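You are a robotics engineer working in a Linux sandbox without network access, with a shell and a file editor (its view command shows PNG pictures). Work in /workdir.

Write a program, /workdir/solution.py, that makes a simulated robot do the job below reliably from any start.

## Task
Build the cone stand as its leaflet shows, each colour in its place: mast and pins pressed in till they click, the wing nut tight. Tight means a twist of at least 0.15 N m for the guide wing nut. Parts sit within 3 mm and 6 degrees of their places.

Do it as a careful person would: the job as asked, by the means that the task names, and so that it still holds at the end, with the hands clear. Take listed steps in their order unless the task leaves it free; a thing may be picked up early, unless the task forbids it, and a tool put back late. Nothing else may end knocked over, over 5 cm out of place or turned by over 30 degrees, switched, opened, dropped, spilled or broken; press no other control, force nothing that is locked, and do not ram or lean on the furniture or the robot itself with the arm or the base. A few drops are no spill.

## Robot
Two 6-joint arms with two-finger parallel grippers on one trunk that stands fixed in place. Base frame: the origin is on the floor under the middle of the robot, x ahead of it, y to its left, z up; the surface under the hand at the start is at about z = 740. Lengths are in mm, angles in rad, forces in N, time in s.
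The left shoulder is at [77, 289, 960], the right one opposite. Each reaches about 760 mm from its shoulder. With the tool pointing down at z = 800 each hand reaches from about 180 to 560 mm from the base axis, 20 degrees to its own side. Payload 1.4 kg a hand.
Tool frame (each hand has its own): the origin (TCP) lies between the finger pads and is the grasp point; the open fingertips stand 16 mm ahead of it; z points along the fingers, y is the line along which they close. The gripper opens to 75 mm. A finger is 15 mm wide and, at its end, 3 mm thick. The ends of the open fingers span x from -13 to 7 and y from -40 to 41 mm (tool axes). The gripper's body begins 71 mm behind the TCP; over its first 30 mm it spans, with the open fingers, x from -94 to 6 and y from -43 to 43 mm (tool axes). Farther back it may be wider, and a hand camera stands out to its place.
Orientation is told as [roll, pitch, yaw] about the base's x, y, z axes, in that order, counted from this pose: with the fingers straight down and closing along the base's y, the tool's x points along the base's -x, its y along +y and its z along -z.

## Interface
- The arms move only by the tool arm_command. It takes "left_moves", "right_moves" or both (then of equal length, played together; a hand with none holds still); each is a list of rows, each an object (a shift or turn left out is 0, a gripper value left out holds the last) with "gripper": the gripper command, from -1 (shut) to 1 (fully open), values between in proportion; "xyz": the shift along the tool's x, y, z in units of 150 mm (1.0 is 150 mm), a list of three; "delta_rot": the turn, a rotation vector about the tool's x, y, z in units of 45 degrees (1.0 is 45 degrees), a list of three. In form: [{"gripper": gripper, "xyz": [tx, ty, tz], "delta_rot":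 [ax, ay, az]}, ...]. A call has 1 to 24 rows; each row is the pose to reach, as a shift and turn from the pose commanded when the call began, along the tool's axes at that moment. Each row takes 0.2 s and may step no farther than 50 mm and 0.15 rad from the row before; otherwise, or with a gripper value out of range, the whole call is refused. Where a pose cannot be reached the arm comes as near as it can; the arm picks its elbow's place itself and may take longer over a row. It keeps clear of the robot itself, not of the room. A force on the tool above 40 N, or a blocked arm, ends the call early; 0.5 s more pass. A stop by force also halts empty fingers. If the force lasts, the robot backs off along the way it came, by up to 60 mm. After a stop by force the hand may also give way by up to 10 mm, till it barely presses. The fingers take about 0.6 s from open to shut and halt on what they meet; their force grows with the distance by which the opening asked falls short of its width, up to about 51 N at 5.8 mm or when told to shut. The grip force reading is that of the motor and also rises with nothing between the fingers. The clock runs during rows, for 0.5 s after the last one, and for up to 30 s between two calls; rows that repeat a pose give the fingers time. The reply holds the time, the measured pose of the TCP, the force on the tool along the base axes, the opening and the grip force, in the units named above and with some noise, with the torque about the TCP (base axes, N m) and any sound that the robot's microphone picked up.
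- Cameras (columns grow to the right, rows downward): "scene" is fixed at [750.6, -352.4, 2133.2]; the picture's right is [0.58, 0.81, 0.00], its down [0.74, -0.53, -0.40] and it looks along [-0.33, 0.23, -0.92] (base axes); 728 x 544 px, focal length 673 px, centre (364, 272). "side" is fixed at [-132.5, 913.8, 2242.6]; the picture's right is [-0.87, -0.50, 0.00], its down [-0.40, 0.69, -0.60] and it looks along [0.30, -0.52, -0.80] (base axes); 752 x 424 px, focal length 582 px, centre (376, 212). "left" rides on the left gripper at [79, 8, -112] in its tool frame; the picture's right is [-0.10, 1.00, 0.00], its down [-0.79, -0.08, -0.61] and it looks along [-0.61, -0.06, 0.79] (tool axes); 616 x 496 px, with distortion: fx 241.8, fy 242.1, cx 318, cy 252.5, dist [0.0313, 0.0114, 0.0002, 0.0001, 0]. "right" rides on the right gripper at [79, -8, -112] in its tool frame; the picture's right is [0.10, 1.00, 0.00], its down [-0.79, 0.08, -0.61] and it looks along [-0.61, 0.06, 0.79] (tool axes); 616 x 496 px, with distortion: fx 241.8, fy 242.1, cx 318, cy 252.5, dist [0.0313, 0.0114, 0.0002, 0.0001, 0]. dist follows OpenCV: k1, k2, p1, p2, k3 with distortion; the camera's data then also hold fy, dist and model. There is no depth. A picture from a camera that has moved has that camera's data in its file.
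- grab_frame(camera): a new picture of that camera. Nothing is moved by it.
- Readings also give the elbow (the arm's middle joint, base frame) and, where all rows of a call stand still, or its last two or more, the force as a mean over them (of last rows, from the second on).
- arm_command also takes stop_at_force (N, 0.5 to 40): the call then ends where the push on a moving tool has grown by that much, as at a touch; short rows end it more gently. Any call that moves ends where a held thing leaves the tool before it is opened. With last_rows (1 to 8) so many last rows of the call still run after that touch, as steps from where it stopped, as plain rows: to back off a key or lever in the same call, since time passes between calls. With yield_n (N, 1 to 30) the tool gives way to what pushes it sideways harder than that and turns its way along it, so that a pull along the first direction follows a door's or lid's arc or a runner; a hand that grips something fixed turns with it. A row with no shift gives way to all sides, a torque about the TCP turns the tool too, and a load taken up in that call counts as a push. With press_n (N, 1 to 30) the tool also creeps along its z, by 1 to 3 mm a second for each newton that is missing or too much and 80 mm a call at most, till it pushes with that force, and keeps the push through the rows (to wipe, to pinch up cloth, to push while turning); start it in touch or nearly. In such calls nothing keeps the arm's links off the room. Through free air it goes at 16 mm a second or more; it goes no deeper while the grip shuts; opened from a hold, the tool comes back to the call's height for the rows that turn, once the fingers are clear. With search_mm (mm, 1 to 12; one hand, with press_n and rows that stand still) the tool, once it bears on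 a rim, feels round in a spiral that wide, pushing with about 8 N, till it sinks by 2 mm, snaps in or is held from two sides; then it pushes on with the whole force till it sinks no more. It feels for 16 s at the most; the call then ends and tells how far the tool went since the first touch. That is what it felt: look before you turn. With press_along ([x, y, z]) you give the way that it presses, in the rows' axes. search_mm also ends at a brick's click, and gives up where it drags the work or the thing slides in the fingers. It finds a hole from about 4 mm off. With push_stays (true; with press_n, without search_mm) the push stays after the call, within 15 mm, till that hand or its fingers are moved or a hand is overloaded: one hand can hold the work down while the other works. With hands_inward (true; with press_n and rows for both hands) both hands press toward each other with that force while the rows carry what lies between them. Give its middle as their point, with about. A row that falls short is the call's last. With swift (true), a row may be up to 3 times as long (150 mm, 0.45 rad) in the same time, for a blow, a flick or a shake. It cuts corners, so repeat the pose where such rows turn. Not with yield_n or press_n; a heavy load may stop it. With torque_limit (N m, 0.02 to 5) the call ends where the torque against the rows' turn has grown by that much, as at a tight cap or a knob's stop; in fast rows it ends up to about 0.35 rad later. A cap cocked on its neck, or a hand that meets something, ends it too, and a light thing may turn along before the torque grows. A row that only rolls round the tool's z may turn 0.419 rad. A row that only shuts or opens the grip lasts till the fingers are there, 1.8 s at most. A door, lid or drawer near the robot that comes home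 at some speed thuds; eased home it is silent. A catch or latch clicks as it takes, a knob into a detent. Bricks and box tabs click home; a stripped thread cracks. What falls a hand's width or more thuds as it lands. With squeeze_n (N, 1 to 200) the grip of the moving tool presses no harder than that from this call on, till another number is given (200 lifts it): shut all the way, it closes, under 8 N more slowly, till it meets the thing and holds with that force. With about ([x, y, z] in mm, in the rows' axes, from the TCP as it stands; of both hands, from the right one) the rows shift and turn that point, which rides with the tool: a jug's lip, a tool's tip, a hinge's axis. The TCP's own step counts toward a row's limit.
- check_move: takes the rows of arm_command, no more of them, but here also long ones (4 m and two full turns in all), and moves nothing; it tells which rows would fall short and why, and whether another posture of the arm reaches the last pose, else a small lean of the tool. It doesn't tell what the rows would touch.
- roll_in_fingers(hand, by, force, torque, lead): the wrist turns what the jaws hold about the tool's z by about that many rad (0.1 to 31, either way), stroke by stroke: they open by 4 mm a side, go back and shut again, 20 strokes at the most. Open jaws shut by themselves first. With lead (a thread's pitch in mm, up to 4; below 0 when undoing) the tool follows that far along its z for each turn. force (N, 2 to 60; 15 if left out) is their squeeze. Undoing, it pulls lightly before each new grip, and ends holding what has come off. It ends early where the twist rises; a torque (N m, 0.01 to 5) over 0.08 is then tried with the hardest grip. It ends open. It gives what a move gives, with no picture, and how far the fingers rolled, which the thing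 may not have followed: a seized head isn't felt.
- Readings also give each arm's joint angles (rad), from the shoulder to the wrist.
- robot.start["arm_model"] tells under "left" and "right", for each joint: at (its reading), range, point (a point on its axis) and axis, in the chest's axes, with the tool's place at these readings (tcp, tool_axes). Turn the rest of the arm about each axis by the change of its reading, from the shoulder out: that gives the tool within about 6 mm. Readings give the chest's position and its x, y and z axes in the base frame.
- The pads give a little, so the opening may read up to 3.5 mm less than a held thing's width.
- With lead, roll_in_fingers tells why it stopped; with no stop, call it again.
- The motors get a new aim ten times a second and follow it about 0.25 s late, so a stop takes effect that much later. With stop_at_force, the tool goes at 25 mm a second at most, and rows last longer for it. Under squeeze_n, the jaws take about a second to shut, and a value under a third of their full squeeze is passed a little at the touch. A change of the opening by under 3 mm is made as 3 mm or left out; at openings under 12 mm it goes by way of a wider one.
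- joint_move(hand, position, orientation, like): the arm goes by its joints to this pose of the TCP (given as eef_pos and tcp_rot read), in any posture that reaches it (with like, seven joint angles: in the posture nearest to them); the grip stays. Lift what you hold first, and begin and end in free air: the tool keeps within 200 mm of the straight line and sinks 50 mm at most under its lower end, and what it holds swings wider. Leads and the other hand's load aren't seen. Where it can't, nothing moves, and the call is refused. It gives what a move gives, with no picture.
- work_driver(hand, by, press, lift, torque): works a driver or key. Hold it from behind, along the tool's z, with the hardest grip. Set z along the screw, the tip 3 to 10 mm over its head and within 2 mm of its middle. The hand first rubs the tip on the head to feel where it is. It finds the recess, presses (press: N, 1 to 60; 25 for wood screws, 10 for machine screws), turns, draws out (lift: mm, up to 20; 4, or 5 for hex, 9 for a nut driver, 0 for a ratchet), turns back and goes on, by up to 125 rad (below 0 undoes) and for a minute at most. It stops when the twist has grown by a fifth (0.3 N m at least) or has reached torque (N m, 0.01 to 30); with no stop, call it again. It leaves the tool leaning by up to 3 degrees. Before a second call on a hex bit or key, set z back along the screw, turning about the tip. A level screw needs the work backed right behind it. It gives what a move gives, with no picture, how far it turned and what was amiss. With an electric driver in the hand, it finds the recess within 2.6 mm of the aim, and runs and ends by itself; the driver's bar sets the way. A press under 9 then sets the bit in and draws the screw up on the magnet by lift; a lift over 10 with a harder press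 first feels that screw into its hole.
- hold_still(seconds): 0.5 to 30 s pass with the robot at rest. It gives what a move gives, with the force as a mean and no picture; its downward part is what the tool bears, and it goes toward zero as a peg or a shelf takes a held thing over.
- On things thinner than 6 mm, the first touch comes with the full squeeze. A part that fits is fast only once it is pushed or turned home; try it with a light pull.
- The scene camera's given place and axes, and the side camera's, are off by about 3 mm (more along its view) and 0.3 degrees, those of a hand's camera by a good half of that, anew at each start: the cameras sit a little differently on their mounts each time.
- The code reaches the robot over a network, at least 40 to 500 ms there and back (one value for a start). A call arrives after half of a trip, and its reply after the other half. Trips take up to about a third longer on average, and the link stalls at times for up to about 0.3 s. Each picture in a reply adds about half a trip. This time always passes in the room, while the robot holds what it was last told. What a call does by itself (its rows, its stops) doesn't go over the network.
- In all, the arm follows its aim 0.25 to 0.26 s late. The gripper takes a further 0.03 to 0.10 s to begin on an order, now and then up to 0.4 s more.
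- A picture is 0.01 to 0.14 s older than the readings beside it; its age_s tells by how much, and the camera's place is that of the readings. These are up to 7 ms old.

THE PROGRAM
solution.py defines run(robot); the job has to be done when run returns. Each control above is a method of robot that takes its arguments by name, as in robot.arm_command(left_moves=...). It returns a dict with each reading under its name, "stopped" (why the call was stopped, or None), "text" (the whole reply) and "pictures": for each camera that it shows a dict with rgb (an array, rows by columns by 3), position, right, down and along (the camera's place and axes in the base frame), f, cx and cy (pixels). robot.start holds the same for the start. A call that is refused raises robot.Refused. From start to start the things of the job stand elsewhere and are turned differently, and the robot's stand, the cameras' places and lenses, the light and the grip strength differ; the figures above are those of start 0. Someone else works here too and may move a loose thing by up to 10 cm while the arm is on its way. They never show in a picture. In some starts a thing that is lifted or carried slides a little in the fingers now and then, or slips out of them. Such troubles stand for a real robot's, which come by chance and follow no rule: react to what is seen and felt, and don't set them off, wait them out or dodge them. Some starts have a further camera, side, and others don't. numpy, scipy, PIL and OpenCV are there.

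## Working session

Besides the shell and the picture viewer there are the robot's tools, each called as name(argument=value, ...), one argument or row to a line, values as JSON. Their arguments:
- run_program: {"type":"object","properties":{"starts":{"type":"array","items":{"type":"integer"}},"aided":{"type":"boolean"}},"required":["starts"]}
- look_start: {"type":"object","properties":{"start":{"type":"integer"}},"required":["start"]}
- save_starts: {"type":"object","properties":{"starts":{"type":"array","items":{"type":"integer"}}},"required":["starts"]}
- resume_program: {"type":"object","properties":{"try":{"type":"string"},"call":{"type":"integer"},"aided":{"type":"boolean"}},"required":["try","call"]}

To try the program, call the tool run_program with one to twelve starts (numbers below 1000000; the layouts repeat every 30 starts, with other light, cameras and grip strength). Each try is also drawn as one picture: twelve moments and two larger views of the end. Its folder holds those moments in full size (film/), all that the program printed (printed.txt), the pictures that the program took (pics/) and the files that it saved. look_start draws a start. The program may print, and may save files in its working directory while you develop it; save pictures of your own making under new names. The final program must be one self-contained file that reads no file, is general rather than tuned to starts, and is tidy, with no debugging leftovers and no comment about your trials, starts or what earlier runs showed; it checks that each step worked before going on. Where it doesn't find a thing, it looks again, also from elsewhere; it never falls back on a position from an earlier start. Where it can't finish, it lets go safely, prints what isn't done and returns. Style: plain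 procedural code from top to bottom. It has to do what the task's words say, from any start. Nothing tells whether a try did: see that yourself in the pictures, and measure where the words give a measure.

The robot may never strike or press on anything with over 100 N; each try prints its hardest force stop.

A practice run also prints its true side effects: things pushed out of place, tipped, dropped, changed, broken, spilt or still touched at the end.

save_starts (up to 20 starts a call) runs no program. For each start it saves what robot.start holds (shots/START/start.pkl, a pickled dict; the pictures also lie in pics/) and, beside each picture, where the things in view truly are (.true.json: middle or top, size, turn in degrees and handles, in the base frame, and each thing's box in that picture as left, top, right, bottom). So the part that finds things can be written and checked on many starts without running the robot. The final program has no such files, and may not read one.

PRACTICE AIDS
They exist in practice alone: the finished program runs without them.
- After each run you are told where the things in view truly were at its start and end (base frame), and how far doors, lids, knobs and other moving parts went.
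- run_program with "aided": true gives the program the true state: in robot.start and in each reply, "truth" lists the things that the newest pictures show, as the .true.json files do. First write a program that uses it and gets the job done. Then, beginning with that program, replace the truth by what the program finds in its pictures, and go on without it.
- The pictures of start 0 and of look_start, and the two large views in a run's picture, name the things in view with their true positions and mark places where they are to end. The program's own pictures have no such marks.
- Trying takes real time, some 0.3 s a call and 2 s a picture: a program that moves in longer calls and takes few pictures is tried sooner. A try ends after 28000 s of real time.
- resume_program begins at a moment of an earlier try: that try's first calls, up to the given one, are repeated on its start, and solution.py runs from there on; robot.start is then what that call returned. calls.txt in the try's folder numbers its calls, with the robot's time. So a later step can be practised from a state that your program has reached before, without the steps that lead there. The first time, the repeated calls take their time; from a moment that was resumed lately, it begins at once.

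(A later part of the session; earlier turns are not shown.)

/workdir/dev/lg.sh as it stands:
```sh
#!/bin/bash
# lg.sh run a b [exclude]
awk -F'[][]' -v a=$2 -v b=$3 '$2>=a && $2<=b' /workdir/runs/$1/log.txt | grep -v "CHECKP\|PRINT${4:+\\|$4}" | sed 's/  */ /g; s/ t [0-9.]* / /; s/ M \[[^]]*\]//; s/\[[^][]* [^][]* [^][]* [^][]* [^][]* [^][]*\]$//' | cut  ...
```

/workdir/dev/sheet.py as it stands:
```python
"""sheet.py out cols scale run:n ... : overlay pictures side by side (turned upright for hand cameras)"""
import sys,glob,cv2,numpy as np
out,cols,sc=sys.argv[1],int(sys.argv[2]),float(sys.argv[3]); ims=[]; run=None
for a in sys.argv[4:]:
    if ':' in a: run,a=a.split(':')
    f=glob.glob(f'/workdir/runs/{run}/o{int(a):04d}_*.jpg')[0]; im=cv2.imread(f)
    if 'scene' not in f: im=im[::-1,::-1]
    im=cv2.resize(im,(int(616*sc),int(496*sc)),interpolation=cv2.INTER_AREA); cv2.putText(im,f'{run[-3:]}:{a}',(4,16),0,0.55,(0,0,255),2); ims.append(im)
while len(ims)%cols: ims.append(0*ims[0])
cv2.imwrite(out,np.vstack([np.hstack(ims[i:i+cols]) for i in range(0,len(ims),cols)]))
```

run_program(
  starts=[200,201,202,203,204,205,206,207,208,209,210,211],
)

```text
start 200: the program ran to its end; ended at 2163 s after 1157 calls; force stops 0; side effects: none; picture: runs/053_start200/film.png
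truly, at the start (base frame, mm): stand base middle [537.0, -45.0, 762.0], turned -90.0 degrees; cone dish middle [328.0, 198.0, 748.0], turned -12.0 degrees; felt pad middle [415.0, -263.0, 760.0], turned 180.0 degrees; cone holder middle [694.0, -327.0, 765.0], turned -76.0 degrees; topstitch cone middle [455.0, 322.0, 798.0], turned -49.0 degrees; cone dish middle [452.0, 165.0, 748.0], turned 173.0 degrees; felt pad middle [415.0, -335.0, 760.0], turned 180.0 degrees; cone holder middle [408.0, -193.0, 765.0], turned -93.0 degrees; topstitch cone middle [564.0, 322.0, 798.0], turned 93.0 degrees; cone dish middle [564.0, 225.0, 748.0], turned -86.0 degrees; felt pad middle [415.0, -407.0, 760.0], turned 180.0 degrees; cone holder middle [536.0, -459.0, 769.0], turned -8.0 degrees; topstitch cone middle [327.0, 316.0, 798.0], turned -113.0 degrees; mast collar middle [345.0, -464.0, 747.0], turned -66.0 degrees; thread guide middle [385.0, -37.0, 758.0], turned -86.0 degrees; brass washer middle [335.0, -335.0, 758.0], turned 180.0 degrees
truly, at the end (base frame, mm): stand base middle [537.0, -45.0, 762.0], turned -90.0 degrees; cone dish middle [507.0, -45.0, 776.0], turned -40.0 degrees; felt pad middle [506.0, -140.0, 774.0], turned -166.0 degrees; cone holder middle [507.0, -45.0, 809.0], turned -41.0 degrees; topstitch cone middle [506.0, 52.0, 834.0], turned -131.0 degrees; cone dish middle [507.0, 50.0, 776.0], turned 164.0 degrees; felt pad middle [508.0, -44.0, 774.0], turned -150.0 degrees; cone holder middle [507.0, 49.0, 809.0], turned -54.0 degrees; topstitch cone middle [507.0, -45.0, 834.0], turned 63.0 degrees; cone dish middle [507.0, -140.0, 776.0], turned -130.0 degrees; felt pad middle [507.0, 52.0, 774.0], turned -151.0 degrees; cone holder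 middle [506.0, -140.0, 809.0], turned 75.0 degrees; topstitch cone middle [507.0, -140.0, 834.0], turned -104.0 degrees; mast collar middle [582.0, -45.0, 792.0], turned 1.0 degrees; thread guide middle [546.0, -45.0, 973.0], turned -90.0 degrees; brass washer middle [582.0, -46.0, 980.0], turned -166.0 degrees
gold: the gold cone stands off the middle
gold: the gold cone stands off the middle
white: the white cone stands off the middle
white: the white cone stands off the middle
The cone stand is built.

start 201: the program ran to its end; ended at 2499 s after 1358 calls; force stops 0; side effects: none; picture: runs/053_start201/film.png
truly, at the start (base frame, mm): stand base middle [537.0, 124.0, 762.0], turned -90.0 degrees; cone dish middle [344.0, 349.0, 748.0], turned -10.0 degrees; felt pad middle [410.0, -105.0, 760.0], turned -180.0 degrees; cone holder middle [681.0, -146.0, 765.0], turned 9.0 degrees; topstitch cone middle [400.0, 474.0, 798.0], turned 40.0 degrees; cone dish middle [453.0, 330.0, 748.0], turned 180.0 degrees; felt pad middle [411.0, -177.0, 760.0], turned -180.0 degrees; cone holder middle [492.0, -149.0, 773.0], turned -153.0 degrees; topstitch cone middle [600.0, 454.0, 798.0], turned -163.0 degrees; cone dish middle [585.0, 330.0, 748.0], turned 178.0 degrees; felt pad middle [412.0, -249.0, 760.0], turned -180.0 degrees; cone holder middle [526.0, -265.0, 773.0], turned -81.0 degrees; topstitch cone middle [297.0, 467.0, 798.0], turned 149.0 degrees; mast collar middle [296.0, -272.0, 755.0], turned 86.0 degrees; thread guide middle [382.0, 80.0, 758.0], turned -96.0 degrees; brass washer middle [331.0, -178.0, 758.0], turned -180.0 degrees
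truly, at the end (base frame, mm): stand base middle [537.0, 124.0, 762.0], turned -90.0 degrees; cone dish middle [508.0, 28.0, 776.0], turned -50.0 degrees; felt pad middle [508.0, 28.0, 774.0], turned -165.0 degrees; cone holder middle [507.0, 124.0, 809.0], turned 34.0 degrees; topstitch cone middle [506.0, 220.0, 834.0], turned -9.0 degrees; cone dish middle [507.0, 218.0, 776.0], turned 159.0 degrees; felt pad middle [508.0, 123.0, 774.0], turned -161.0 degrees; cone holder middle [506.0, 219.0, 809.0], turned -98.0 degrees; topstitch cone middle [509.0, 124.0, 834.0], turned 94.0 degrees; cone dish middle [507.0, 124.0, 776.0], turned 145.0 degrees; felt pad middle [508.0, 218.0, 774.0], turned -134.0 degrees; cone holder middle [508.0, 28.0, 809.0], turned -32.0 degrees; topstitch cone middle [508.0, 28.0, 834.0], turned 85.0 degrees; mast collar middle [582.0, 124.0, 792.0], turned -180.0 degrees; thread guide middle [546.0, 124.0, 973.0], turned -90.0 degrees; brass washer middle [582.0, 123.0, 980.0], turned -157.0 degrees
blue: the blue is not where it was
washer: the washer does not go into its place
nut: the nut sits badly in the fingers
nut: no good grip on the nut
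The cone stand is built.

start 202: the program ran to its end; ended at 2616 s after 1500 calls; force stops 0; side effects: none; picture: runs/053_start202/film.png
truly, at the start (base frame, mm): stand base middle [588.0, -38.0, 762.0], turned -93.0 degrees; cone dish middle [375.0, 137.0, 748.0], turned 130.0 degrees; felt pad middle [465.0, -263.0, 760.0], turned 180.0 degrees; cone holder middle [552.0, -263.0, 773.0], turned 180.0 degrees; topstitch cone middle [486.0, 296.0, 798.0], turned -64.0 degrees; cone dish middle [498.0, 179.0, 748.0], turned -179.0 degrees; felt pad middle [465.0, -335.0, 760.0], turned 180.0 degrees; cone holder middle [323.0, -351.0, 769.0], turned 165.0 degrees; topstitch cone middle [716.0, 320.0, 798.0], turned -58.0 degrees; cone dish middle [608.0, 192.0, 748.0], turned -90.0 degrees; felt pad middle [465.0, -407.0, 760.0], turned 180.0 degrees; cone holder middle [734.0, -416.0, 765.0], turned 149.0 degrees; topstitch cone middle [381.0, 280.0, 798.0], turned 115.0 degrees; mast collar middle [567.0, -489.0, 747.0], turned -131.0 degrees; thread guide middle [432.0, -76.0, 758.0], turned -94.0 degrees; brass washer middle [385.0, -335.0, 758.0], turned 180.0 degrees
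truly, at the end (base frame, mm): stand base middle [590.0, -40.0, 762.0], turned -90.0 degrees; cone dish middle [561.0, 55.0, 776.0], turned 127.0 degrees; felt pad middle [560.0, 54.0, 774.0], turned -150.0 degrees; cone holder middle [560.0, 55.0, 809.0], turned -135.0 degrees; topstitch cone middle [561.0, 54.0, 834.0], turned -94.0 degrees; cone dish middle [560.0, -40.0, 776.0], turned 160.0 degrees; felt pad middle [559.0, -39.0, 774.0], turned 159.0 degrees; cone holder middle [559.0, -135.0, 809.0], turned -132.0 degrees; topstitch cone middle [561.0, -39.0, 834.0], turned -86.0 degrees; cone dish middle [559.0, -135.0, 776.0], turned -134.0 degrees; felt pad middle [560.0, -134.0, 774.0], turned -159.0 degrees; cone holder middle [559.0, -40.0, 809.0], turned -165.0 degrees; topstitch cone middle [559.0, -135.0, 834.0], turned 67.0 degrees; mast collar middle [634.0, -41.0, 792.0], turned -91.0 degrees; thread guide middle [599.0, -36.0, 973.0], turned -98.0 degrees; brass washer middle [634.0, -40.0, 980.0], turned 15.0 degrees
collar: the collar has left the fingers
pad: the pad has left the fingers
pad: the pad has not come to rest in its place
nut: no good grip on the nut
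st, 14)[1:], first])))
    ~~~~^^^^^^^^^^^^^^^^^^^^^^^^^^^^^^^^^^^^^^^^^^^^^^^^^^^^^^^^^^^^^^^^^^^^^^^^^^^^^^^^^^^^^
  File "solution.py", line 1371, in play
    reply = command(arm, np.array(commands), opening, **options)
  File "solution.py", line 1333, in command
    reply = note(world.robot.arm_command(**{arm.hand + '_moves': rows_for(arm, commands, opening)}, **options))
                 ~~~~~~~~~~~~~~~~~~~~~~~^^^^^^^^^^^^^^^^^^^^^^^^^^^^^^^^^^^^^^^^^^^^^^^^^^^^^^^^^^^^^^^^^^^^^^
  File "solution.py", line 2941, in call
    if DEV.n > getattr(DEV, 'cap', 1150): raise RuntimeError('call cap')
                                          ^^^^^^^^^^^^^^^^^^^^^^^^^^^^^^
RuntimeError: call cap

start 203: the program ran to its end; ended at 1807 s after 1040 calls; force stops 0; side effects: none; picture: runs/053_start203/film.png
truly, at the start (base frame, mm): stand base middle [537.0, 5.0, 762.0], turned -90.0 degrees; cone dish middle [324.0, 257.0, 748.0], turned -168.0 degrees; felt pad middle [407.0, -198.0, 760.0], turned -177.0 degrees; cone holder middle [693.0, -270.0, 765.0], turned -144.0 degrees; topstitch cone middle [430.0, 355.0, 798.0], turned -178.0 degrees; cone dish middle [493.0, 258.0, 748.0], turned -167.0 degrees; felt pad middle [410.0, -270.0, 760.0], turned -177.0 degrees; cone holder middle [365.0, -427.0, 765.0], turned -3.0 degrees; topstitch cone middle [514.0, 360.0, 798.0], turned -88.0 degrees; cone dish middle [697.0, 301.0, 748.0], turned 131.0 degrees; felt pad middle [413.0, -342.0, 760.0], turned -177.0 degrees; cone holder middle [672.0, -375.0, 765.0], turned -94.0 degrees; topstitch cone middle [315.0, 371.0, 798.0], turned 160.0 degrees; mast collar middle [317.0, -327.0, 755.0], turned 157.0 degrees; thread guide middle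 [381.0, 0.0, 758.0], turned -90.0 degrees; brass washer middle [330.0, -274.0, 758.0], turned -177.0 degrees
truly, at the end (base frame, mm): stand base middle [537.0, 5.0, 762.0], turned -90.0 degrees; cone dish middle [507.0, 5.0, 776.0], turned -164.0 degrees; felt pad middle [508.0, 101.0, 774.0], turned -163.0 degrees; cone holder middle [507.0, -90.0, 809.0], turned -117.0 degrees; topstitch cone middle [505.0, 101.0, 834.0], turned 150.0 degrees; cone dish middle [507.0, 100.0, 776.0], turned 171.0 degrees; felt pad middle [506.0, 5.0, 774.0], turned -150.0 degrees; cone holder middle [507.0, 100.0, 809.0], turned 68.0 degrees; topstitch cone middle [508.0, 5.0, 834.0], turned -124.0 degrees; cone dish middle [506.0, -90.0, 776.0], turned 73.0 degrees; felt pad middle [506.0, -90.0, 774.0], turned -135.0 degrees; cone holder middle [506.0, 5.0, 809.0], turned -61.0 degrees; topstitch cone middle [506.0, -90.0, 834.0], turned 75.0 degrees; mast collar middle [582.0, 5.0, 792.0], turned -179.0 degrees; thread guide middle [546.0, 4.0, 973.0], turned -89.0 degrees; brass washer middle [582.0, 4.0, 980.0], turned -12.0 degrees
collar: the right arm cannot reach
The cone stand is built.

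start 204: the program ran to its end; ended at 1808 s after 1088 calls; force stops 0; side effects: none; picture: runs/053_start204/film.png
truly, at the start (base frame, mm): stand base middle [494.0, -105.0, 762.0], turned -92.0 degrees; cone dish middle [303.0, 87.0, 748.0], turned -112.0 degrees; felt pad middle [365.0, -313.0, 760.0], turned 180.0 degrees; cone holder middle [480.0, -523.0, 765.0], turned 77.0 degrees; topstitch cone middle [333.0, 261.0, 798.0], turned 172.0 degrees; cone dish middle [438.0, 128.0, 748.0], turned 81.0 degrees; felt pad middle [365.0, -385.0, 760.0], turned 180.0 degrees; cone holder middle [651.0, -479.0, 765.0], turned -66.0 degrees; topstitch cone middle [474.0, 274.0, 798.0], turned 173.0 degrees; cone dish middle [583.0, 220.0, 748.0], turned -12.0 degrees; felt pad middle [365.0, -457.0, 760.0], turned 180.0 degrees; cone holder middle [472.0, -387.0, 773.0], turned 85.0 degrees; topstitch cone middle [249.0, 230.0, 798.0], turned 172.0 degrees; mast collar middle [599.0, -384.0, 747.0], turned -177.0 degrees; thread guide middle [334.0, -105.0, 763.0], turned 89.0 degrees; brass washer middle [285.0, -385.0, 758.0], turned 180.0 degrees
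truly, at the end (base frame, mm): stand base middle [494.0, -105.0, 762.0], turned -92.0 degrees; cone dish middle [467.0, -10.0, 776.0], turned -125.0 degrees; felt pad middle [466.0, -10.0, 774.0], turned -136.0 degrees; cone holder middle [467.0, -9.0, 809.0], turned 146.0 degrees; topstitch cone middle [466.0, -9.0, 834.0], turned 144.0 degrees; cone dish middle [465.0, -104.0, 776.0], turned 52.0 degrees; felt pad middle [460.0, -201.0, 774.0], turned -64.0 degrees; cone holder middle [462.0, -199.0, 809.0], turned -28.0 degrees; topstitch cone middle [465.0, -104.0, 834.0], turned 113.0 degrees; cone dish middle [461.0, -200.0, 776.0], turned -73.0 degrees; felt pad middle [466.0, -103.0, 774.0], turned -150.0 degrees; cone holder middle [465.0, -104.0, 809.0], turned 103.0 degrees; topstitch cone middle [462.0, -199.0, 834.0], turned 98.0 degrees; mast collar middle [539.0, -107.0, 792.0], turned -91.0 degrees; thread guide middle [503.0, -105.0, 973.0], turned -92.0 degrees; brass washer middle [539.0, -107.0, 980.0], turned 149.0 degrees
pad: the pad has left the fingers
pad: the pad has not come to rest in its place
The cone stand is built.

start 205: the program ran to its end; ended at 1816 s after 1093 calls; force stops 0; side effects: none; picture: runs/053_start205/film.png
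truly, at the start (base frame, mm): stand base middle [431.0, 20.0, 762.0], turned -88.0 degrees; cone dish middle [217.0, 187.0, 748.0], turned -86.0 degrees; felt pad middle [315.0, -213.0, 760.0], turned 180.0 degrees; cone holder middle [404.0, -276.0, 773.0], turned 130.0 degrees; topstitch cone middle [233.0, 291.0, 798.0], turned 80.0 degrees; cone dish middle [358.0, 236.0, 748.0], turned -164.0 degrees; felt pad middle [315.0, -285.0, 760.0], turned 180.0 degrees; cone holder middle [396.0, -424.0, 765.0], turned 107.0 degrees; topstitch cone middle [580.0, 316.0, 798.0], turned 88.0 degrees; cone dish middle [471.0, 230.0, 748.0], turned 180.0 degrees; felt pad middle [315.0, -357.0, 760.0], turned 180.0 degrees; cone holder middle [619.0, -326.0, 765.0], turned 152.0 degrees; topstitch cone middle [409.0, 354.0, 798.0], turned 83.0 degrees; mast collar middle [217.0, -412.0, 747.0], turned -108.0 degrees; thread guide middle [283.0, 19.0, 756.0], turned 92.0 degrees; brass washer middle [235.0, -285.0, 758.0], turned 180.0 degrees
truly, at the end (base frame, mm): stand base middle [432.0, 20.0, 762.0], turned -88.0 degrees; cone dish middle [405.0, -75.0, 776.0], turned 139.0 degrees; felt pad middle [398.0, 115.0, 774.0], turned -145.0 degrees; cone holder middle [399.0, 114.0, 809.0], turned 177.0 degrees; topstitch cone middle [397.0, 116.0, 834.0], turned 85.0 degrees; cone dish middle [401.0, 19.0, 776.0], turned -177.0 degrees; felt pad middle [401.0, 19.0, 774.0], turned -163.0 degrees; cone holder middle [402.0, 20.0, 809.0], turned 169.0 degrees; topstitch cone middle [401.0, 19.0, 834.0], turned 61.0 degrees; cone dish middle [398.0, 114.0, 776.0], turned 160.0 degrees; felt pad middle [405.0, -75.0, 774.0], turned -88.0 degrees; cone holder middle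 [405.0, -76.0, 809.0], turned -177.0 degrees; topstitch cone middle [406.0, -77.0, 834.0], turned 24.0 degrees; mast collar middle [477.0, 22.0, 792.0], turned -88.0 degrees; thread guide middle [441.0, 21.0, 973.0], turned -89.0 degrees; brass washer middle [477.0, 21.0, 980.0], turned -179.0 degrees
nut: the nut has left the fingers
The cone stand is built.

start 206: the program ran to its end; ended at 2241 s after 1155 calls; force stops 0; side effects: none; picture: runs/053_start206/film.png
truly, at the start (base frame, mm): stand base middle [530.0, -59.0, 762.0], turned -88.0 degrees; cone dish middle [339.0, 171.0, 748.0], turned 178.0 degrees; felt pad middle [415.0, -263.0, 760.0], turned 180.0 degrees; cone holder middle [502.0, -263.0, 773.0], turned 180.0 degrees; topstitch cone middle [720.0, 298.0, 798.0], turned 93.0 degrees; cone dish middle [449.0, 191.0, 748.0], turned -88.0 degrees; felt pad middle [415.0, -335.0, 760.0], turned 180.0 degrees; cone holder middle [528.0, -367.0, 773.0], turned 143.0 degrees; topstitch cone middle [286.0, 268.0, 798.0], turned 3.0 degrees; cone dish middle [568.0, 218.0, 748.0], turned 160.0 degrees; felt pad middle [415.0, -407.0, 760.0], turned 180.0 degrees; cone holder middle [513.0, -466.0, 765.0], turned -166.0 degrees; topstitch cone middle [432.0, 321.0, 798.0], turned -54.0 degrees; mast collar middle [285.0, -377.0, 752.0], turned 160.0 degrees; thread guide middle [384.0, -46.0, 758.0], turned -89.0 degrees; brass washer middle [335.0, -335.0, 758.0], turned 180.0 degrees
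truly, at the end (base frame, mm): stand base middle [530.0, -59.0, 762.0], turned -88.0 degrees; cone dish middle [497.0, 35.0, 776.0], turned 173.0 degrees; felt pad middle [498.0, 35.0, 774.0], turned -167.0 degrees; cone holder middle [500.0, -59.0, 809.0], turned -143.0 degrees; topstitch cone middle [496.0, 36.0, 834.0], turned 68.0 degrees; cone dish middle [503.0, -155.0, 776.0], turned 140.0 degrees; felt pad middle [502.0, -60.0, 774.0], turned -132.0 degrees; cone holder middle [497.0, 36.0, 809.0], turned -178.0 degrees; topstitch cone middle [498.0, -59.0, 834.0], turned -40.0 degrees; cone dish middle [500.0, -60.0, 776.0], turned 116.0 degrees; felt pad middle [503.0, -156.0, 774.0], turned 142.0 degrees; cone holder middle [503.0, -155.0, 809.0], turned -103.0 degrees; topstitch cone middle [505.0, -155.0, 834.0], turned -93.0 degrees; mast collar middle [574.0, -57.0, 792.0], turned 92.0 degrees; thread guide middle [539.0, -59.0, 973.0], turned -88.0 degrees; brass washer middle [575.0, -58.0, 980.0], turned -133.0 degrees
nut: the nut sits badly in the fingers
The cone stand is built.

start 207: the program ran to its end; ended at 2218 s after 1243 calls; force stops 0; side effects: none; picture: runs/053_start207/film.png
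truly, at the start (base frame, mm): stand base middle [439.0, -96.0, 762.0], turned -89.0 degrees; cone dish middle [227.0, 140.0, 748.0], turned 164.0 degrees; felt pad middle [315.0, -313.0, 760.0], turned 180.0 degrees; cone holder middle [220.0, -264.0, 770.0], turned 176.0 degrees; topstitch cone middle [423.0, 241.0, 798.0], turned 158.0 degrees; cone dish middle [354.0, 118.0, 748.0], turned -173.0 degrees; felt pad middle [315.0, -385.0, 760.0], turned 180.0 degrees; cone holder middle [401.0, -451.0, 773.0], turned 91.0 degrees; topstitch cone middle [607.0, 214.0, 798.0], turned 171.0 degrees; cone dish middle [471.0, 118.0, 748.0], turned -169.0 degrees; felt pad middle [315.0, -457.0, 760.0], turned 180.0 degrees; cone holder middle [428.0, -517.0, 765.0], turned -90.0 degrees; topstitch cone middle [267.0, 253.0, 798.0], turned 175.0 degrees; mast collar middle [296.0, -242.0, 747.0], turned 49.0 degrees; thread guide middle [300.0, -97.0, 753.0], turned -87.0 degrees; brass washer middle [235.0, -385.0, 758.0], turned 180.0 degrees
truly, at the end (base frame, mm): stand base middle [439.0, -96.0, 762.0], turned -89.0 degrees; cone dish middle [412.0, -192.0, 776.0], turned 62.0 degrees; felt pad middle [412.0, -192.0, 774.0], turned 106.0 degrees; cone holder middle [412.0, -192.0, 809.0], turned 162.0 degrees; topstitch cone middle [409.0, -1.0, 834.0], turned 129.0 degrees; cone dish middle [407.0, -2.0, 776.0], turned 164.0 degrees; felt pad middle [411.0, -97.0, 774.0], turned 131.0 degrees; cone holder middle [408.0, -1.0, 809.0], turned 160.0 degrees; topstitch cone middle [411.0, -98.0, 834.0], turned 112.0 degrees; cone dish middle [410.0, -97.0, 776.0], turned 131.0 degrees; felt pad middle [407.0, -2.0, 774.0], turned -90.0 degrees; cone holder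 middle [409.0, -97.0, 809.0], turned -31.0 degrees; topstitch cone middle [411.0, -192.0, 834.0], turned 121.0 degrees; mast collar middle [485.0, -95.0, 792.0], turned 2.0 degrees; thread guide middle [448.0, -96.0, 973.0], turned -89.0 degrees; brass washer middle [484.0, -96.0, 980.0], turned -95.0 degrees
pin: the pin does not go into its place
blue: the blue cone stands off the middle
The cone stand is built.

start 208: the program ran to its end; ended at 2462 s after 1314 calls; force stops 0; side effects: none; picture: runs/053_start208/film.png
truly, at the start (base frame, mm): stand base middle [534.0, 1.0, 762.0], turned -92.0 degrees; cone dish middle [322.0, 205.0, 748.0], turned -170.0 degrees; felt pad middle [415.0, -213.0, 760.0], turned 180.0 degrees; cone holder middle [722.0, -363.0, 765.0], turned 117.0 degrees; topstitch cone middle [530.0, 364.0, 798.0], turned -172.0 degrees; cone dish middle [454.0, 220.0, 748.0], turned 163.0 degrees; felt pad middle [415.0, -285.0, 760.0], turned 180.0 degrees; cone holder middle [508.0, -363.0, 773.0], turned 92.0 degrees; topstitch cone middle [586.0, 200.0, 798.0], turned 8.0 degrees; cone dish middle [695.0, 358.0, 748.0], turned -166.0 degrees; felt pad middle [415.0, -357.0, 760.0], turned 180.0 degrees; cone holder middle [525.0, -447.0, 765.0], turned -87.0 degrees; topstitch cone middle [401.0, 346.0, 798.0], turned 122.0 degrees; mast collar middle [485.0, -256.0, 755.0], turned 4.0 degrees; thread guide middle [369.0, -38.0, 758.0], turned -94.0 degrees; brass washer middle [335.0, -285.0, 758.0], turned 180.0 degrees
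truly, at the end (base frame, mm): stand base middle [534.0, 1.0, 762.0], turned -92.0 degrees; cone dish middle [504.0, 2.0, 776.0], turned 152.0 degrees; felt pad middle [504.0, 3.0, 774.0], turned -166.0 degrees; cone holder middle [501.0, -93.0, 809.0], turned 162.0 degrees; topstitch cone middle [507.0, 96.0, 834.0], turned 148.0 degrees; cone dish middle [508.0, 97.0, 776.0], turned 144.0 degrees; felt pad middle [508.0, 98.0, 774.0], turned -151.0 degrees; cone holder middle [507.0, 97.0, 809.0], turned 148.0 degrees; topstitch cone middle [504.0, 1.0, 834.0], turned -13.0 degrees; cone dish middle [502.0, -93.0, 776.0], turned 115.0 degrees; felt pad middle [502.0, -92.0, 774.0], turned -150.0 degrees; cone holder middle [504.0, 2.0, 809.0], turned -38.0 degrees; topstitch cone middle [501.0, -94.0, 834.0], turned 88.0 degrees; mast collar middle [579.0, -1.0, 792.0], turned 1.0 degrees; thread guide middle [543.0, 1.0, 976.0], turned -92.0 degrees; brass washer middle [582.0, -4.0, 988.0], turned -87.0 degrees
washer: the washer has left the fingers
washer: the washer has left the fingers
washer: the washer was missed by the fingers
washer: the washer has left the fingers
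washer: the washer has caught on its way down
washer: the washer was missed by the fingers
washer: no washer is to be seen
washer: no washer is to be seen
Not done: the washer is not in its place, and the steps after it are left out.

start 209: the program ran to its end; ended at 849 s after 468 calls; force stops 0; side effects: cs rest is still touched; cs felt2 is still touched; cs guide is still touched; picture: runs/053_start209/film.png
truly, at the start (base frame, mm): stand base middle [534.0, -116.0, 762.0], turned -92.0 degrees; cone dish middle [403.0, 107.0, 748.0], turned -77.0 degrees; felt pad middle [415.0, -313.0, 760.0], turned 180.0 degrees; cone holder middle [687.0, -399.0, 765.0], turned 99.0 degrees; topstitch cone middle [461.0, 221.0, 798.0], turned 180.0 degrees; cone dish middle [758.0, 233.0, 748.0], turned -99.0 degrees; felt pad middle [415.0, -385.0, 760.0], turned 180.0 degrees; cone holder middle [315.0, -325.0, 773.0], turned 126.0 degrees; topstitch cone middle [546.0, 236.0, 798.0], turned -169.0 degrees; cone dish middle [548.0, 108.0, 748.0], turned 15.0 degrees; felt pad middle [415.0, -457.0, 760.0], turned 180.0 degrees; cone holder middle [513.0, -409.0, 773.0], turned -12.0 degrees; topstitch cone middle [332.0, 261.0, 798.0], turned 112.0 degrees; mast collar middle [545.0, -513.0, 747.0], turned -47.0 degrees; thread guide middle [382.0, -77.0, 758.0], turned -82.0 degrees; brass washer middle [335.0, -385.0, 758.0], turned 180.0 degrees
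truly, at the end (base frame, mm): stand base middle [534.0, -116.0, 762.0], turned -92.0 degrees; cone dish middle [507.0, -20.0, 776.0], turned -101.0 degrees; felt pad middle [415.0, -313.0, 760.0], turned -180.0 degrees; cone holder middle [687.0, -399.0, 765.0], turned 99.0 degrees; topstitch cone middle [461.0, 221.0, 798.0], turned 180.0 degrees; cone dish middle [500.0, -210.0, 776.0], turned -131.0 degrees; felt pad middle [507.0, -20.0, 774.0], turned -167.0 degrees; cone holder middle [315.0, -325.0, 773.0], turned 126.0 degrees; topstitch cone middle [546.0, 236.0, 798.0], turned -169.0 degrees; cone dish middle [504.0, -114.0, 776.0], turned -19.0 degrees; felt pad middle [510.0, -111.0, 842.0], turned -155.0 degrees; cone holder middle [513.0, -409.0, 773.0], turned -12.0 degrees; topstitch cone middle [332.0, 261.0, 798.0], turned 112.0 degrees; mast collar middle [578.0, -117.0, 792.0], turned -2.0 degrees; thread guide middle [418.0, -58.0, 758.0], turned -79.0 degrees; brass washer middle [335.0, -385.0, 758.0], turned -180.0 degrees
dish: no free way for the left arm
dish: no free way for the left arm
pad: the right arm cannot reach
pad: there is no place to lay the pad down
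pad: there is no place to lay the pad down
pad: there is no place to lay the pad down
pad: there is no place to lay the pad down
pad: there is no place to lay the pad down
pad: there is no place to lay the pad down
pad: there is no place to lay the pad down
Not done: the pad is not in its place, and the steps after it are left out.
The right hand is not clear: there is no place to lay the pad down.

start 210: the program ran to its end; ended at 2528 s after 1210 calls; force stops 0; side effects: none; picture: runs/053_start210/film.png
truly, at the start (base frame, mm): stand base middle [431.0, -78.0, 762.0], turned -87.0 degrees; cone dish middle [235.0, 117.0, 748.0], turned 106.0 degrees; felt pad middle [313.0, -329.0, 760.0], turned 175.0 degrees; cone holder middle [568.0, -363.0, 765.0], turned -36.0 degrees; topstitch cone middle [370.0, 242.0, 798.0], turned -61.0 degrees; cone dish middle [352.0, 139.0, 748.0], turned -178.0 degrees; felt pad middle [307.0, -401.0, 760.0], turned 175.0 degrees; cone holder middle [205.0, -298.0, 773.0], turned -157.0 degrees; topstitch cone middle [570.0, 265.0, 798.0], turned -121.0 degrees; cone dish middle [471.0, 130.0, 748.0], turned 180.0 degrees; felt pad middle [300.0, -472.0, 760.0], turned 175.0 degrees; cone holder middle [201.0, -472.0, 773.0], turned 108.0 degrees; topstitch cone middle [231.0, 228.0, 798.0], turned 128.0 degrees; mast collar middle [264.0, -235.0, 747.0], turned -93.0 degrees; thread guide middle [289.0, -95.0, 758.0], turned -90.0 degrees; brass washer middle [227.0, -393.0, 758.0], turned 175.0 degrees
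truly, at the end (base frame, mm): stand base middle [431.0, -77.0, 762.0], turned -87.0 degrees; cone dish middle [405.0, -173.0, 776.0], turned 35.0 degrees; felt pad middle [395.0, 15.0, 774.0], turned -151.0 degrees; cone holder middle [396.0, 16.0, 809.0], turned 21.0 degrees; topstitch cone middle [396.0, 16.0, 834.0], turned -76.0 degrees; cone dish middle [401.0, -78.0, 776.0], turned 157.0 degrees; felt pad middle [402.0, -78.0, 774.0], turned -75.0 degrees; cone holder middle [404.0, -174.0, 809.0], turned 153.0 degrees; topstitch cone middle [401.0, -80.0, 834.0], turned 149.0 degrees; cone dish middle [396.0, 16.0, 776.0], turned 156.0 degrees; felt pad middle [404.0, -174.0, 774.0], turned -102.0 degrees; cone holder middle [400.0, -79.0, 809.0], turned -141.0 degrees; topstitch cone middle [404.0, -173.0, 834.0], turned 21.0 degrees; mast collar middle [475.0, -75.0, 792.0], turned -179.0 degrees; thread guide middle [440.0, -77.0, 973.0], turned -88.0 degrees; brass washer middle [476.0, -76.0, 980.0], turned -175.0 degrees
white: the white cone stands off the middle
guide: the guide is not where it was
nut: no nut is to be seen
The cone stand is built.

start 211: the program ran to its end; ended at 2642 s after 1253 calls; force stops 0; side effects: none; picture: runs/053_start211/film.png
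truly, at the start (base frame, mm): stand base middle [480.0, -98.0, 762.0], turned -89.0 degrees; cone dish middle [228.0, 158.0, 748.0], turned -5.0 degrees; felt pad middle [365.0, -313.0, 760.0], turned -180.0 degrees; cone holder middle [456.0, -352.0, 773.0], turned 3.0 degrees; topstitch cone middle [476.0, 266.0, 798.0], turned -101.0 degrees; cone dish middle [357.0, 126.0, 748.0], turned 170.0 degrees; felt pad middle [365.0, -385.0, 760.0], turned -180.0 degrees; cone holder middle [484.0, -534.0, 765.0], turned -141.0 degrees; topstitch cone middle [624.0, 270.0, 798.0], turned 153.0 degrees; cone dish middle [513.0, 135.0, 748.0], turned -170.0 degrees; felt pad middle [365.0, -457.0, 760.0], turned -180.0 degrees; cone holder middle [285.0, -318.0, 773.0], turned 39.0 degrees; topstitch cone middle [254.0, 267.0, 798.0], turned -134.0 degrees; mast collar middle [230.0, -426.0, 751.0], turned 80.0 degrees; thread guide middle [326.0, -74.0, 758.0], turned -86.0 degrees; brass washer middle [285.0, -385.0, 758.0], turned -180.0 degrees
truly, at the end (base frame, mm): stand base middle [480.0, -98.0, 762.0], turned -89.0 degrees; cone dish middle [452.0, -194.0, 776.0], turned -94.0 degrees; felt pad middle [452.0, -194.0, 774.0], turned -164.0 degrees; cone holder middle [449.0, -4.0, 809.0], turned 47.0 degrees; topstitch cone middle [451.0, -4.0, 835.0], turned -127.0 degrees; cone dish middle [449.0, -3.0, 776.0], turned 159.0 degrees; felt pad middle [452.0, -98.0, 774.0], turned 151.0 degrees; cone holder middle [451.0, -98.0, 809.0], turned -78.0 degrees; topstitch cone middle [450.0, -98.0, 835.0], turned 98.0 degrees; cone dish middle [451.0, -98.0, 776.0], turned 159.0 degrees; felt pad middle [449.0, -3.0, 774.0], turned -117.0 degrees; cone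 holder middle [452.0, -194.0, 809.0], turned 58.0 degrees; topstitch cone middle [452.0, -193.0, 835.0], turned 151.0 degrees; mast collar middle [525.0, -96.0, 792.0], turned 3.0 degrees; thread guide middle [390.0, 80.0, 786.0], turned 86.0 degrees; brass washer middle [285.0, -385.0, 758.0], turned -180.0 degrees
collar: the hand does not get to the collar
blue: the blue has left the fingers
guide: the guide has left the fingers
guide: the guide has left the fingers
guide: no guide is to be seen
guide: no guide is to be seen
guide: no guide is to be seen
guide: no guide is to be seen
guide: no guide is to be seen
guide: no guide is to be seen
Not done: the guide is not in its place, and the steps after it are left out.
```

```bash
cd /workdir; for s in 200 201 202 203 204 205 206 207 208 209 210 211; do echo -n "$s "; grep "CHECKPOINT end" runs/053_start$s/log.txt; done; grep -E "STEP|TROUBLE|PLAN|STOP|SLID" runs/053_start209/log.txt | sed -n '/^\[[234][0-9][0-9]\]/p' | cut -c1-130 | tail -28
```

```text
200 [1157] CHECKPOINT end cpu 124 wall 5307 MB 216
201 [1358] CHECKPOINT end cpu 151 wall 5567 MB 211
202 [1501] CHECKPOINT end cpu 187 wall 7471 MB 238
203 [1040] CHECKPOINT end cpu 104 wall 4312 MB 216
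204 [1088] CHECKPOINT end cpu 96 wall 4419 MB 260
205 [1093] CHECKPOINT end cpu 104 wall 4339 MB 214
206 [1155] CHECKPOINT end cpu 136 wall 5221 MB 215
207 [1243] CHECKPOINT end cpu 140 wall 4761 MB 210
208 [1314] CHECKPOINT end cpu 163 wall 3009 MB 216
209 [468] CHECKPOINT end cpu 88 wall 1179 MB 235
210 [1210] CHECKPOINT end cpu 278 wall 5422 MB 229
211 [1253] CHECKPOINT end cpu 349 wall 2850 MB 215
[213] STEP dish
[214] PLAN dish ('right', 11, '1.1', '[408.1 101.9 763.1] [ 180.    25.1 -125.5]')
[245] STEP dish
[246] PLAN dish ('left', 14, '1.2', '[549.2 107.4 761.8] [179.8  40.  165.9]')
[282] STEP dish
[284] PLAN dish ('left', 17, '2.2', '[758.3 232.1 759.6] [179.9  55.  166. ]')
[284] TROUBLE no free way for the left arm 
[294] PLAN dish ('left', 17, '2.8', '[758.2 232.2 759.6] [179.9  55.1 166. ]')
[294] TROUBLE no free way for the left arm 
[295] PLAN dish ('left', 17, '3.2', '[758.2 232.2 759.6] [179.9  55.1 166. ]')
[334] STEP pad
[335] PLAN pad ('right', 16, '1.6', '[ 415.9 -388.4  765.9] [-179.9   49.9  180. ]')
[364] STEP pad
[365] PLAN pad ('right', 17, '1.8', '[ 415.1 -459.1  765.5] [-179.8   54.7  165.1]')
[466] TROUBLE the right arm cannot reach 
[466] STOP None
[466] TROUBLE there is no place to lay the pad down 
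[466] TROUBLE there is no place to lay the pad down 
[466] STOP None
[466] TROUBLE there is no place to lay the pad down 
[466] TROUBLE there is no place to lay the pad down 
[466] STOP None
[466] TROUBLE there is no place to lay the pad down 
[466] TROUBLE there is no place to lay the pad down 
[466] STOP None
[466] TROUBLE there is no place to lay the pad down 
```

```bash
cd /workdir; W=170 dev/lg.sh 053_start209 452 468 "off \[" | head -60
```

```text
[452] load -0.33 [-12.3 -0. -5.6] [ 0. 0. -0.]
[452] home pad -0.17 gain 0.16 
[452] fit right rack:0.08/67 guid:0.37/86 pad:0.20/47
[453] RELOCATE rack 0.45050334307484174 [0.39]
[453] in hand [5.1 0.1 2.9] [-0.7 11.4 1.3] 
[454] r 2 [495.4, -114.8, 812.8] F [0.3, 0.3, 2.9] w 49.0 3.4
[455] r 2 [494.6, -116.4, 809.3] F [0.4, 0.0, 1.6] w 49.0 4.3
[456] r 2 [493.5, -114.0, 809.5] F [1.8, 0.3, 0.5] w 49.0 4.1
[457] r 3 [491.9, -113.3, 806.1] F [0.3, -0.1, 2.7] w 49.0 3.5
[457] sink [-0.87 -0.3 7.4 ]
[458] r 4 [499.0, -111.8, 812.2] F [-3.2, -1.3, 9.2] w 49.0 3.2
[459] r 4 [498.3, -110.4, 812.1] F [-0.9, 0.0, 4.8] w 49.0 3.5
[459] sink [ 6.49 3.46 13.71]
[460] r 3 [498.6, -110.4, 815.5] F [2.5, 1.0, -3.2] w 49.0 3.8
[461] load -0.32 [-12.6 -0. -4.9] [0. 0. 0.]
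[461] home pad -0.14 gain 0.27 
[461] fit right rack:0.00/25 guid:0.12/28 pad:0.60/93
[461] in hand [-6.2 -0.1 3.5] [-1.5 25.6 1.6] 
[462] fit right rack:0.00/23 guid:0.17/30 pad:0.60/93
[463] RELOCATE rack 0.38354885667843597 [0.29]
[463] in hand [-6.9 -0. 4.6] [-1.5 25.9 1.6] 
[464] l 8 [398.6, 14.3, 846.5] F [3.8, -3.5, -1.1] w 25.8 0.1
[465] load -0.01 [-0. -0. -0.] [0. 0. 0.]
[465] home pad 0.04 gain 0.03 
[465] fit left guid:0.47/288 pad:0.62/6
[465] in hand [-6.5 -0. 4.2] [-1.4 26.1 1.5] 
[465] rel [ 9.57 3.98 25.69] 
[466] r 8 [495.3, -110.1, 848.7] F [-2.3, -0.9, 11.5] w 49.0 3.2
[466] TROUBLE the right arm cannot reach 
[466] STOP None
[466] TROUBLE there is no place to lay the pad down 
[466] TROUBLE there is no place to lay the pad down 
[466] STOP None
[466] TROUBLE there is no place to lay the pad down 
[466] TROUBLE there is no place to lay the pad down 
[466] STOP None
[466] TROUBLE there is no place to lay the pad down 
[466] TROUBLE there is no place to lay the pad down 
[466] STOP None
[466] TROUBLE there is no place to lay the pad down 
[467] l 12 [406.1, 106.9, 1029.3] F [-0.6, -0.1, -4.9] w 25.8 0.0
[468] l 12 [302.5, 395.9, 1143.0] F [-0.3, -1.9, -2.9] w 25.8 0.0
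```

```bash
cd /workdir; W=150 dev/lg.sh 053_start209 376 412 "off \[|RELOC|home" | head -70; python3 dev/sheet.py /tmp/s.png 3 0.8 $(grep "in hand" runs/053_start209/log.txt | sed 's/^\[\([0-9]*\)\].*/\1/' | awk '$1>376 && $1<412{print "053_start209:"$1}' | head -9)
```

```text
[376] fit right pad:0.79/52
[376] in hand [ 0.2 0. -0.8] [-0.1 0. 0.2] 
[377] r 20 [491.3, -115.6, 873.9] F [-4.3, -0.3, 0.4] w 49.0 4.0
[378] fit right pad:0.81/52
[378] in hand [ 0.1 0. -0.9] [-0.1 0.1 0.2] 
[378] rel [-3.69 -0.43 82.05] 
[378] off [-3.14 -0.4 6.03]
[379] r 3 [494.4, -116.3, 866.4] F [-1.9, -0.8, 0.7] w 49.0 2.9
[379] off [-0.43 -0.5 -1.02]
[380] fit right pad:0.83/52
[380] in hand [ 0.1 0. -0.9] [-0.1 0.1 0.2] 
[380] rel [-1.12 -0.59 74.52] 
[380] off [-0.55 -0.59 2.51]
[381] r 2 [496.9, -114.5, 866.0] F [-1.6, 0.0, 1.1] w 49.0 3.8
[381] off [2.28 0.93 2.07]
[382] r 2 [496.5, -114.5, 865.8] F [0.4, 1.8, 0.6] w 49.0 3.6
[382] off [2.08 0.95 1.94]
[383] r 2 [493.0, -115.7, 861.9] F [0.7, 0.5, 0.4] w 49.0 4.2
[383] off [-1.54 -0.86 -2.11]
[384] r 2 [492.9, -115.2, 862.1] F [1.1, 0.9, -0.7] w 49.0 3.6
[385] r 9 [496.0, -115.6, 805.3] F [1.7, 1.0, 1.0] w 49.0 4.1
[386] fit right boar:0.00/15 pad:0.70/52
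[386] in hand [ 0.2 0. -0.7] [-0.1 0.1 0.3] 
[386] off [ 1.48 -0.41 5.78]
[387] r 3 [494.3, -114.1, 800.0] F [-0.3, -0.4, 2.0] w 49.0 3.8
[387] off [-0.01 0.47 0.4 ]
[388] r 3 [496.2, -113.3, 798.6] F [-0.1, 0.0, 2.7] w 49.0 3.2
[389] r 4 [494.9, -113.4, 797.3] F [0.4, -0.9, 2.6] w 49.0 3.3
[389] sink [0.27 1.34 5.87]
[390] r 4 [498.9, -113.3, 795.3] F [-4.3, -1.8, 4.5] w 49.0 2.2
[391] r 4 [498.3, -113.0, 794.5] F [0.0, -0.5, 3.9] w 49.0 3.2
[391] sink [3.3 2.5 2.67]
[392] r 3 [499.1, -112.8, 794.3] F [-3.9, -2.2, 4.5] w 49.0 3.4
[393] r 4 [498.7, -112.5, 794.0] F [-1.3, -0.9, 4.2] w 49.0 3.6
[393] sink [4.06 2.6 2.28]
[394] r 3 [498.7, -112.1, 797.8] F [1.8, 0.9, -2.5] w 49.0 4.1
[395] load -0.35 [-3.3 -0. 0.7] [ 0. 24. -0.]
[395] home pad -0.27 gain 0.16 
[395] fit right rack:0.08/19 dish:0.43/28 blue:0.52/87 coll:0.07/20 pin:0.46/90 pin:0.13/67 pin:0.52/83 pad:0.00/52
[395] in hand [ 0.2 0. -0.8] [-0.1 0.1 0.3] 
[396] load -0.35 [-3.3 -0. 0.7] [ 0. 24. -0.]
[396] home pad -0.27 gain 0.19 
[396] fit right rack:0.37/17 coll:0.14/24 pin:0.46/90 pin:0.50/86 pad:0.00/52
[397] RELOCATE rack 0.5154163807827837 [0.32]
[397] fit scene rack:0.84/149
[397] in hand [ 0.2 0. -0.8] [-0.1 0.1 0.3] 
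[398] l 12 [467.3, 197.5, 1076.2] F [-1.0, 0.2, -0.4] w 25.8 0.1
[399] l 12 [473.6, 29.9, 915.7] F [1.4, -0.9, 1.7] w 25.8 0.0
[400] fit left pad:0.70/21
[400] in hand [1. 0.1 1.4] [-0.2 9. 0.3] 
[400] rel [4.55 1.37 2.54] 
[400] off [ 5.18 1.23 -0.06]
[401] r 5 [493.6, -111.2, 801.3] F [0.3, -0.8, 8.9] w 49.0 3.6
[401] off [1.73 2.19 4.13]
[402] r 3 [494.5, -113.4, 801.9] F [-0.5, -0.5, 13.2] w 49.0 3.9
[402] off [1.96 1.67 4.73]
[403] r 3 [494.8, -113.7, 802.0] F [-2.5, -1.4, 14.4] w 49.0 3.1
[403] off [2.24 1.52 4.83]
[404] r 3 [494.9, -113.9, 802.2] F [-2.3, -0.7, 13.9] w 49.0 3.6
[405] r 3 [495.2, -114.0, 802.5] F [-1.9, -1.0, 12.2] w 49.0 3.5
[406] r 4 [494.8, -113.6, 801.6] F [-1.0, -0.9, 9.5] w 49.0 3.2
[406] sink [1.81 1.35 7.11]
[407] r 3 [494.7, -113.6, 805.2] F [1.0, 0.8, -3.5] w 49.0 2.9
[408] load -0.37 [-8. -0. -4.] [0. 0. 0.]
[408] home pad -0.21 gain 0.20 
[408] fit right rack:0.00/44 pin:0.51/72 pad:0.00/48
[408] in hand [1. 0.1 1.4] [-0.2 9. 0.3] 
[408] off [ 3.77 2.05 -0.04]
[409] r 2 [490.9, -114.5, 804.4] F [2.2, 1.4, -3.1] w 49.0 3.7
[409] off [ 0.35 -0.14 -1.13]
```

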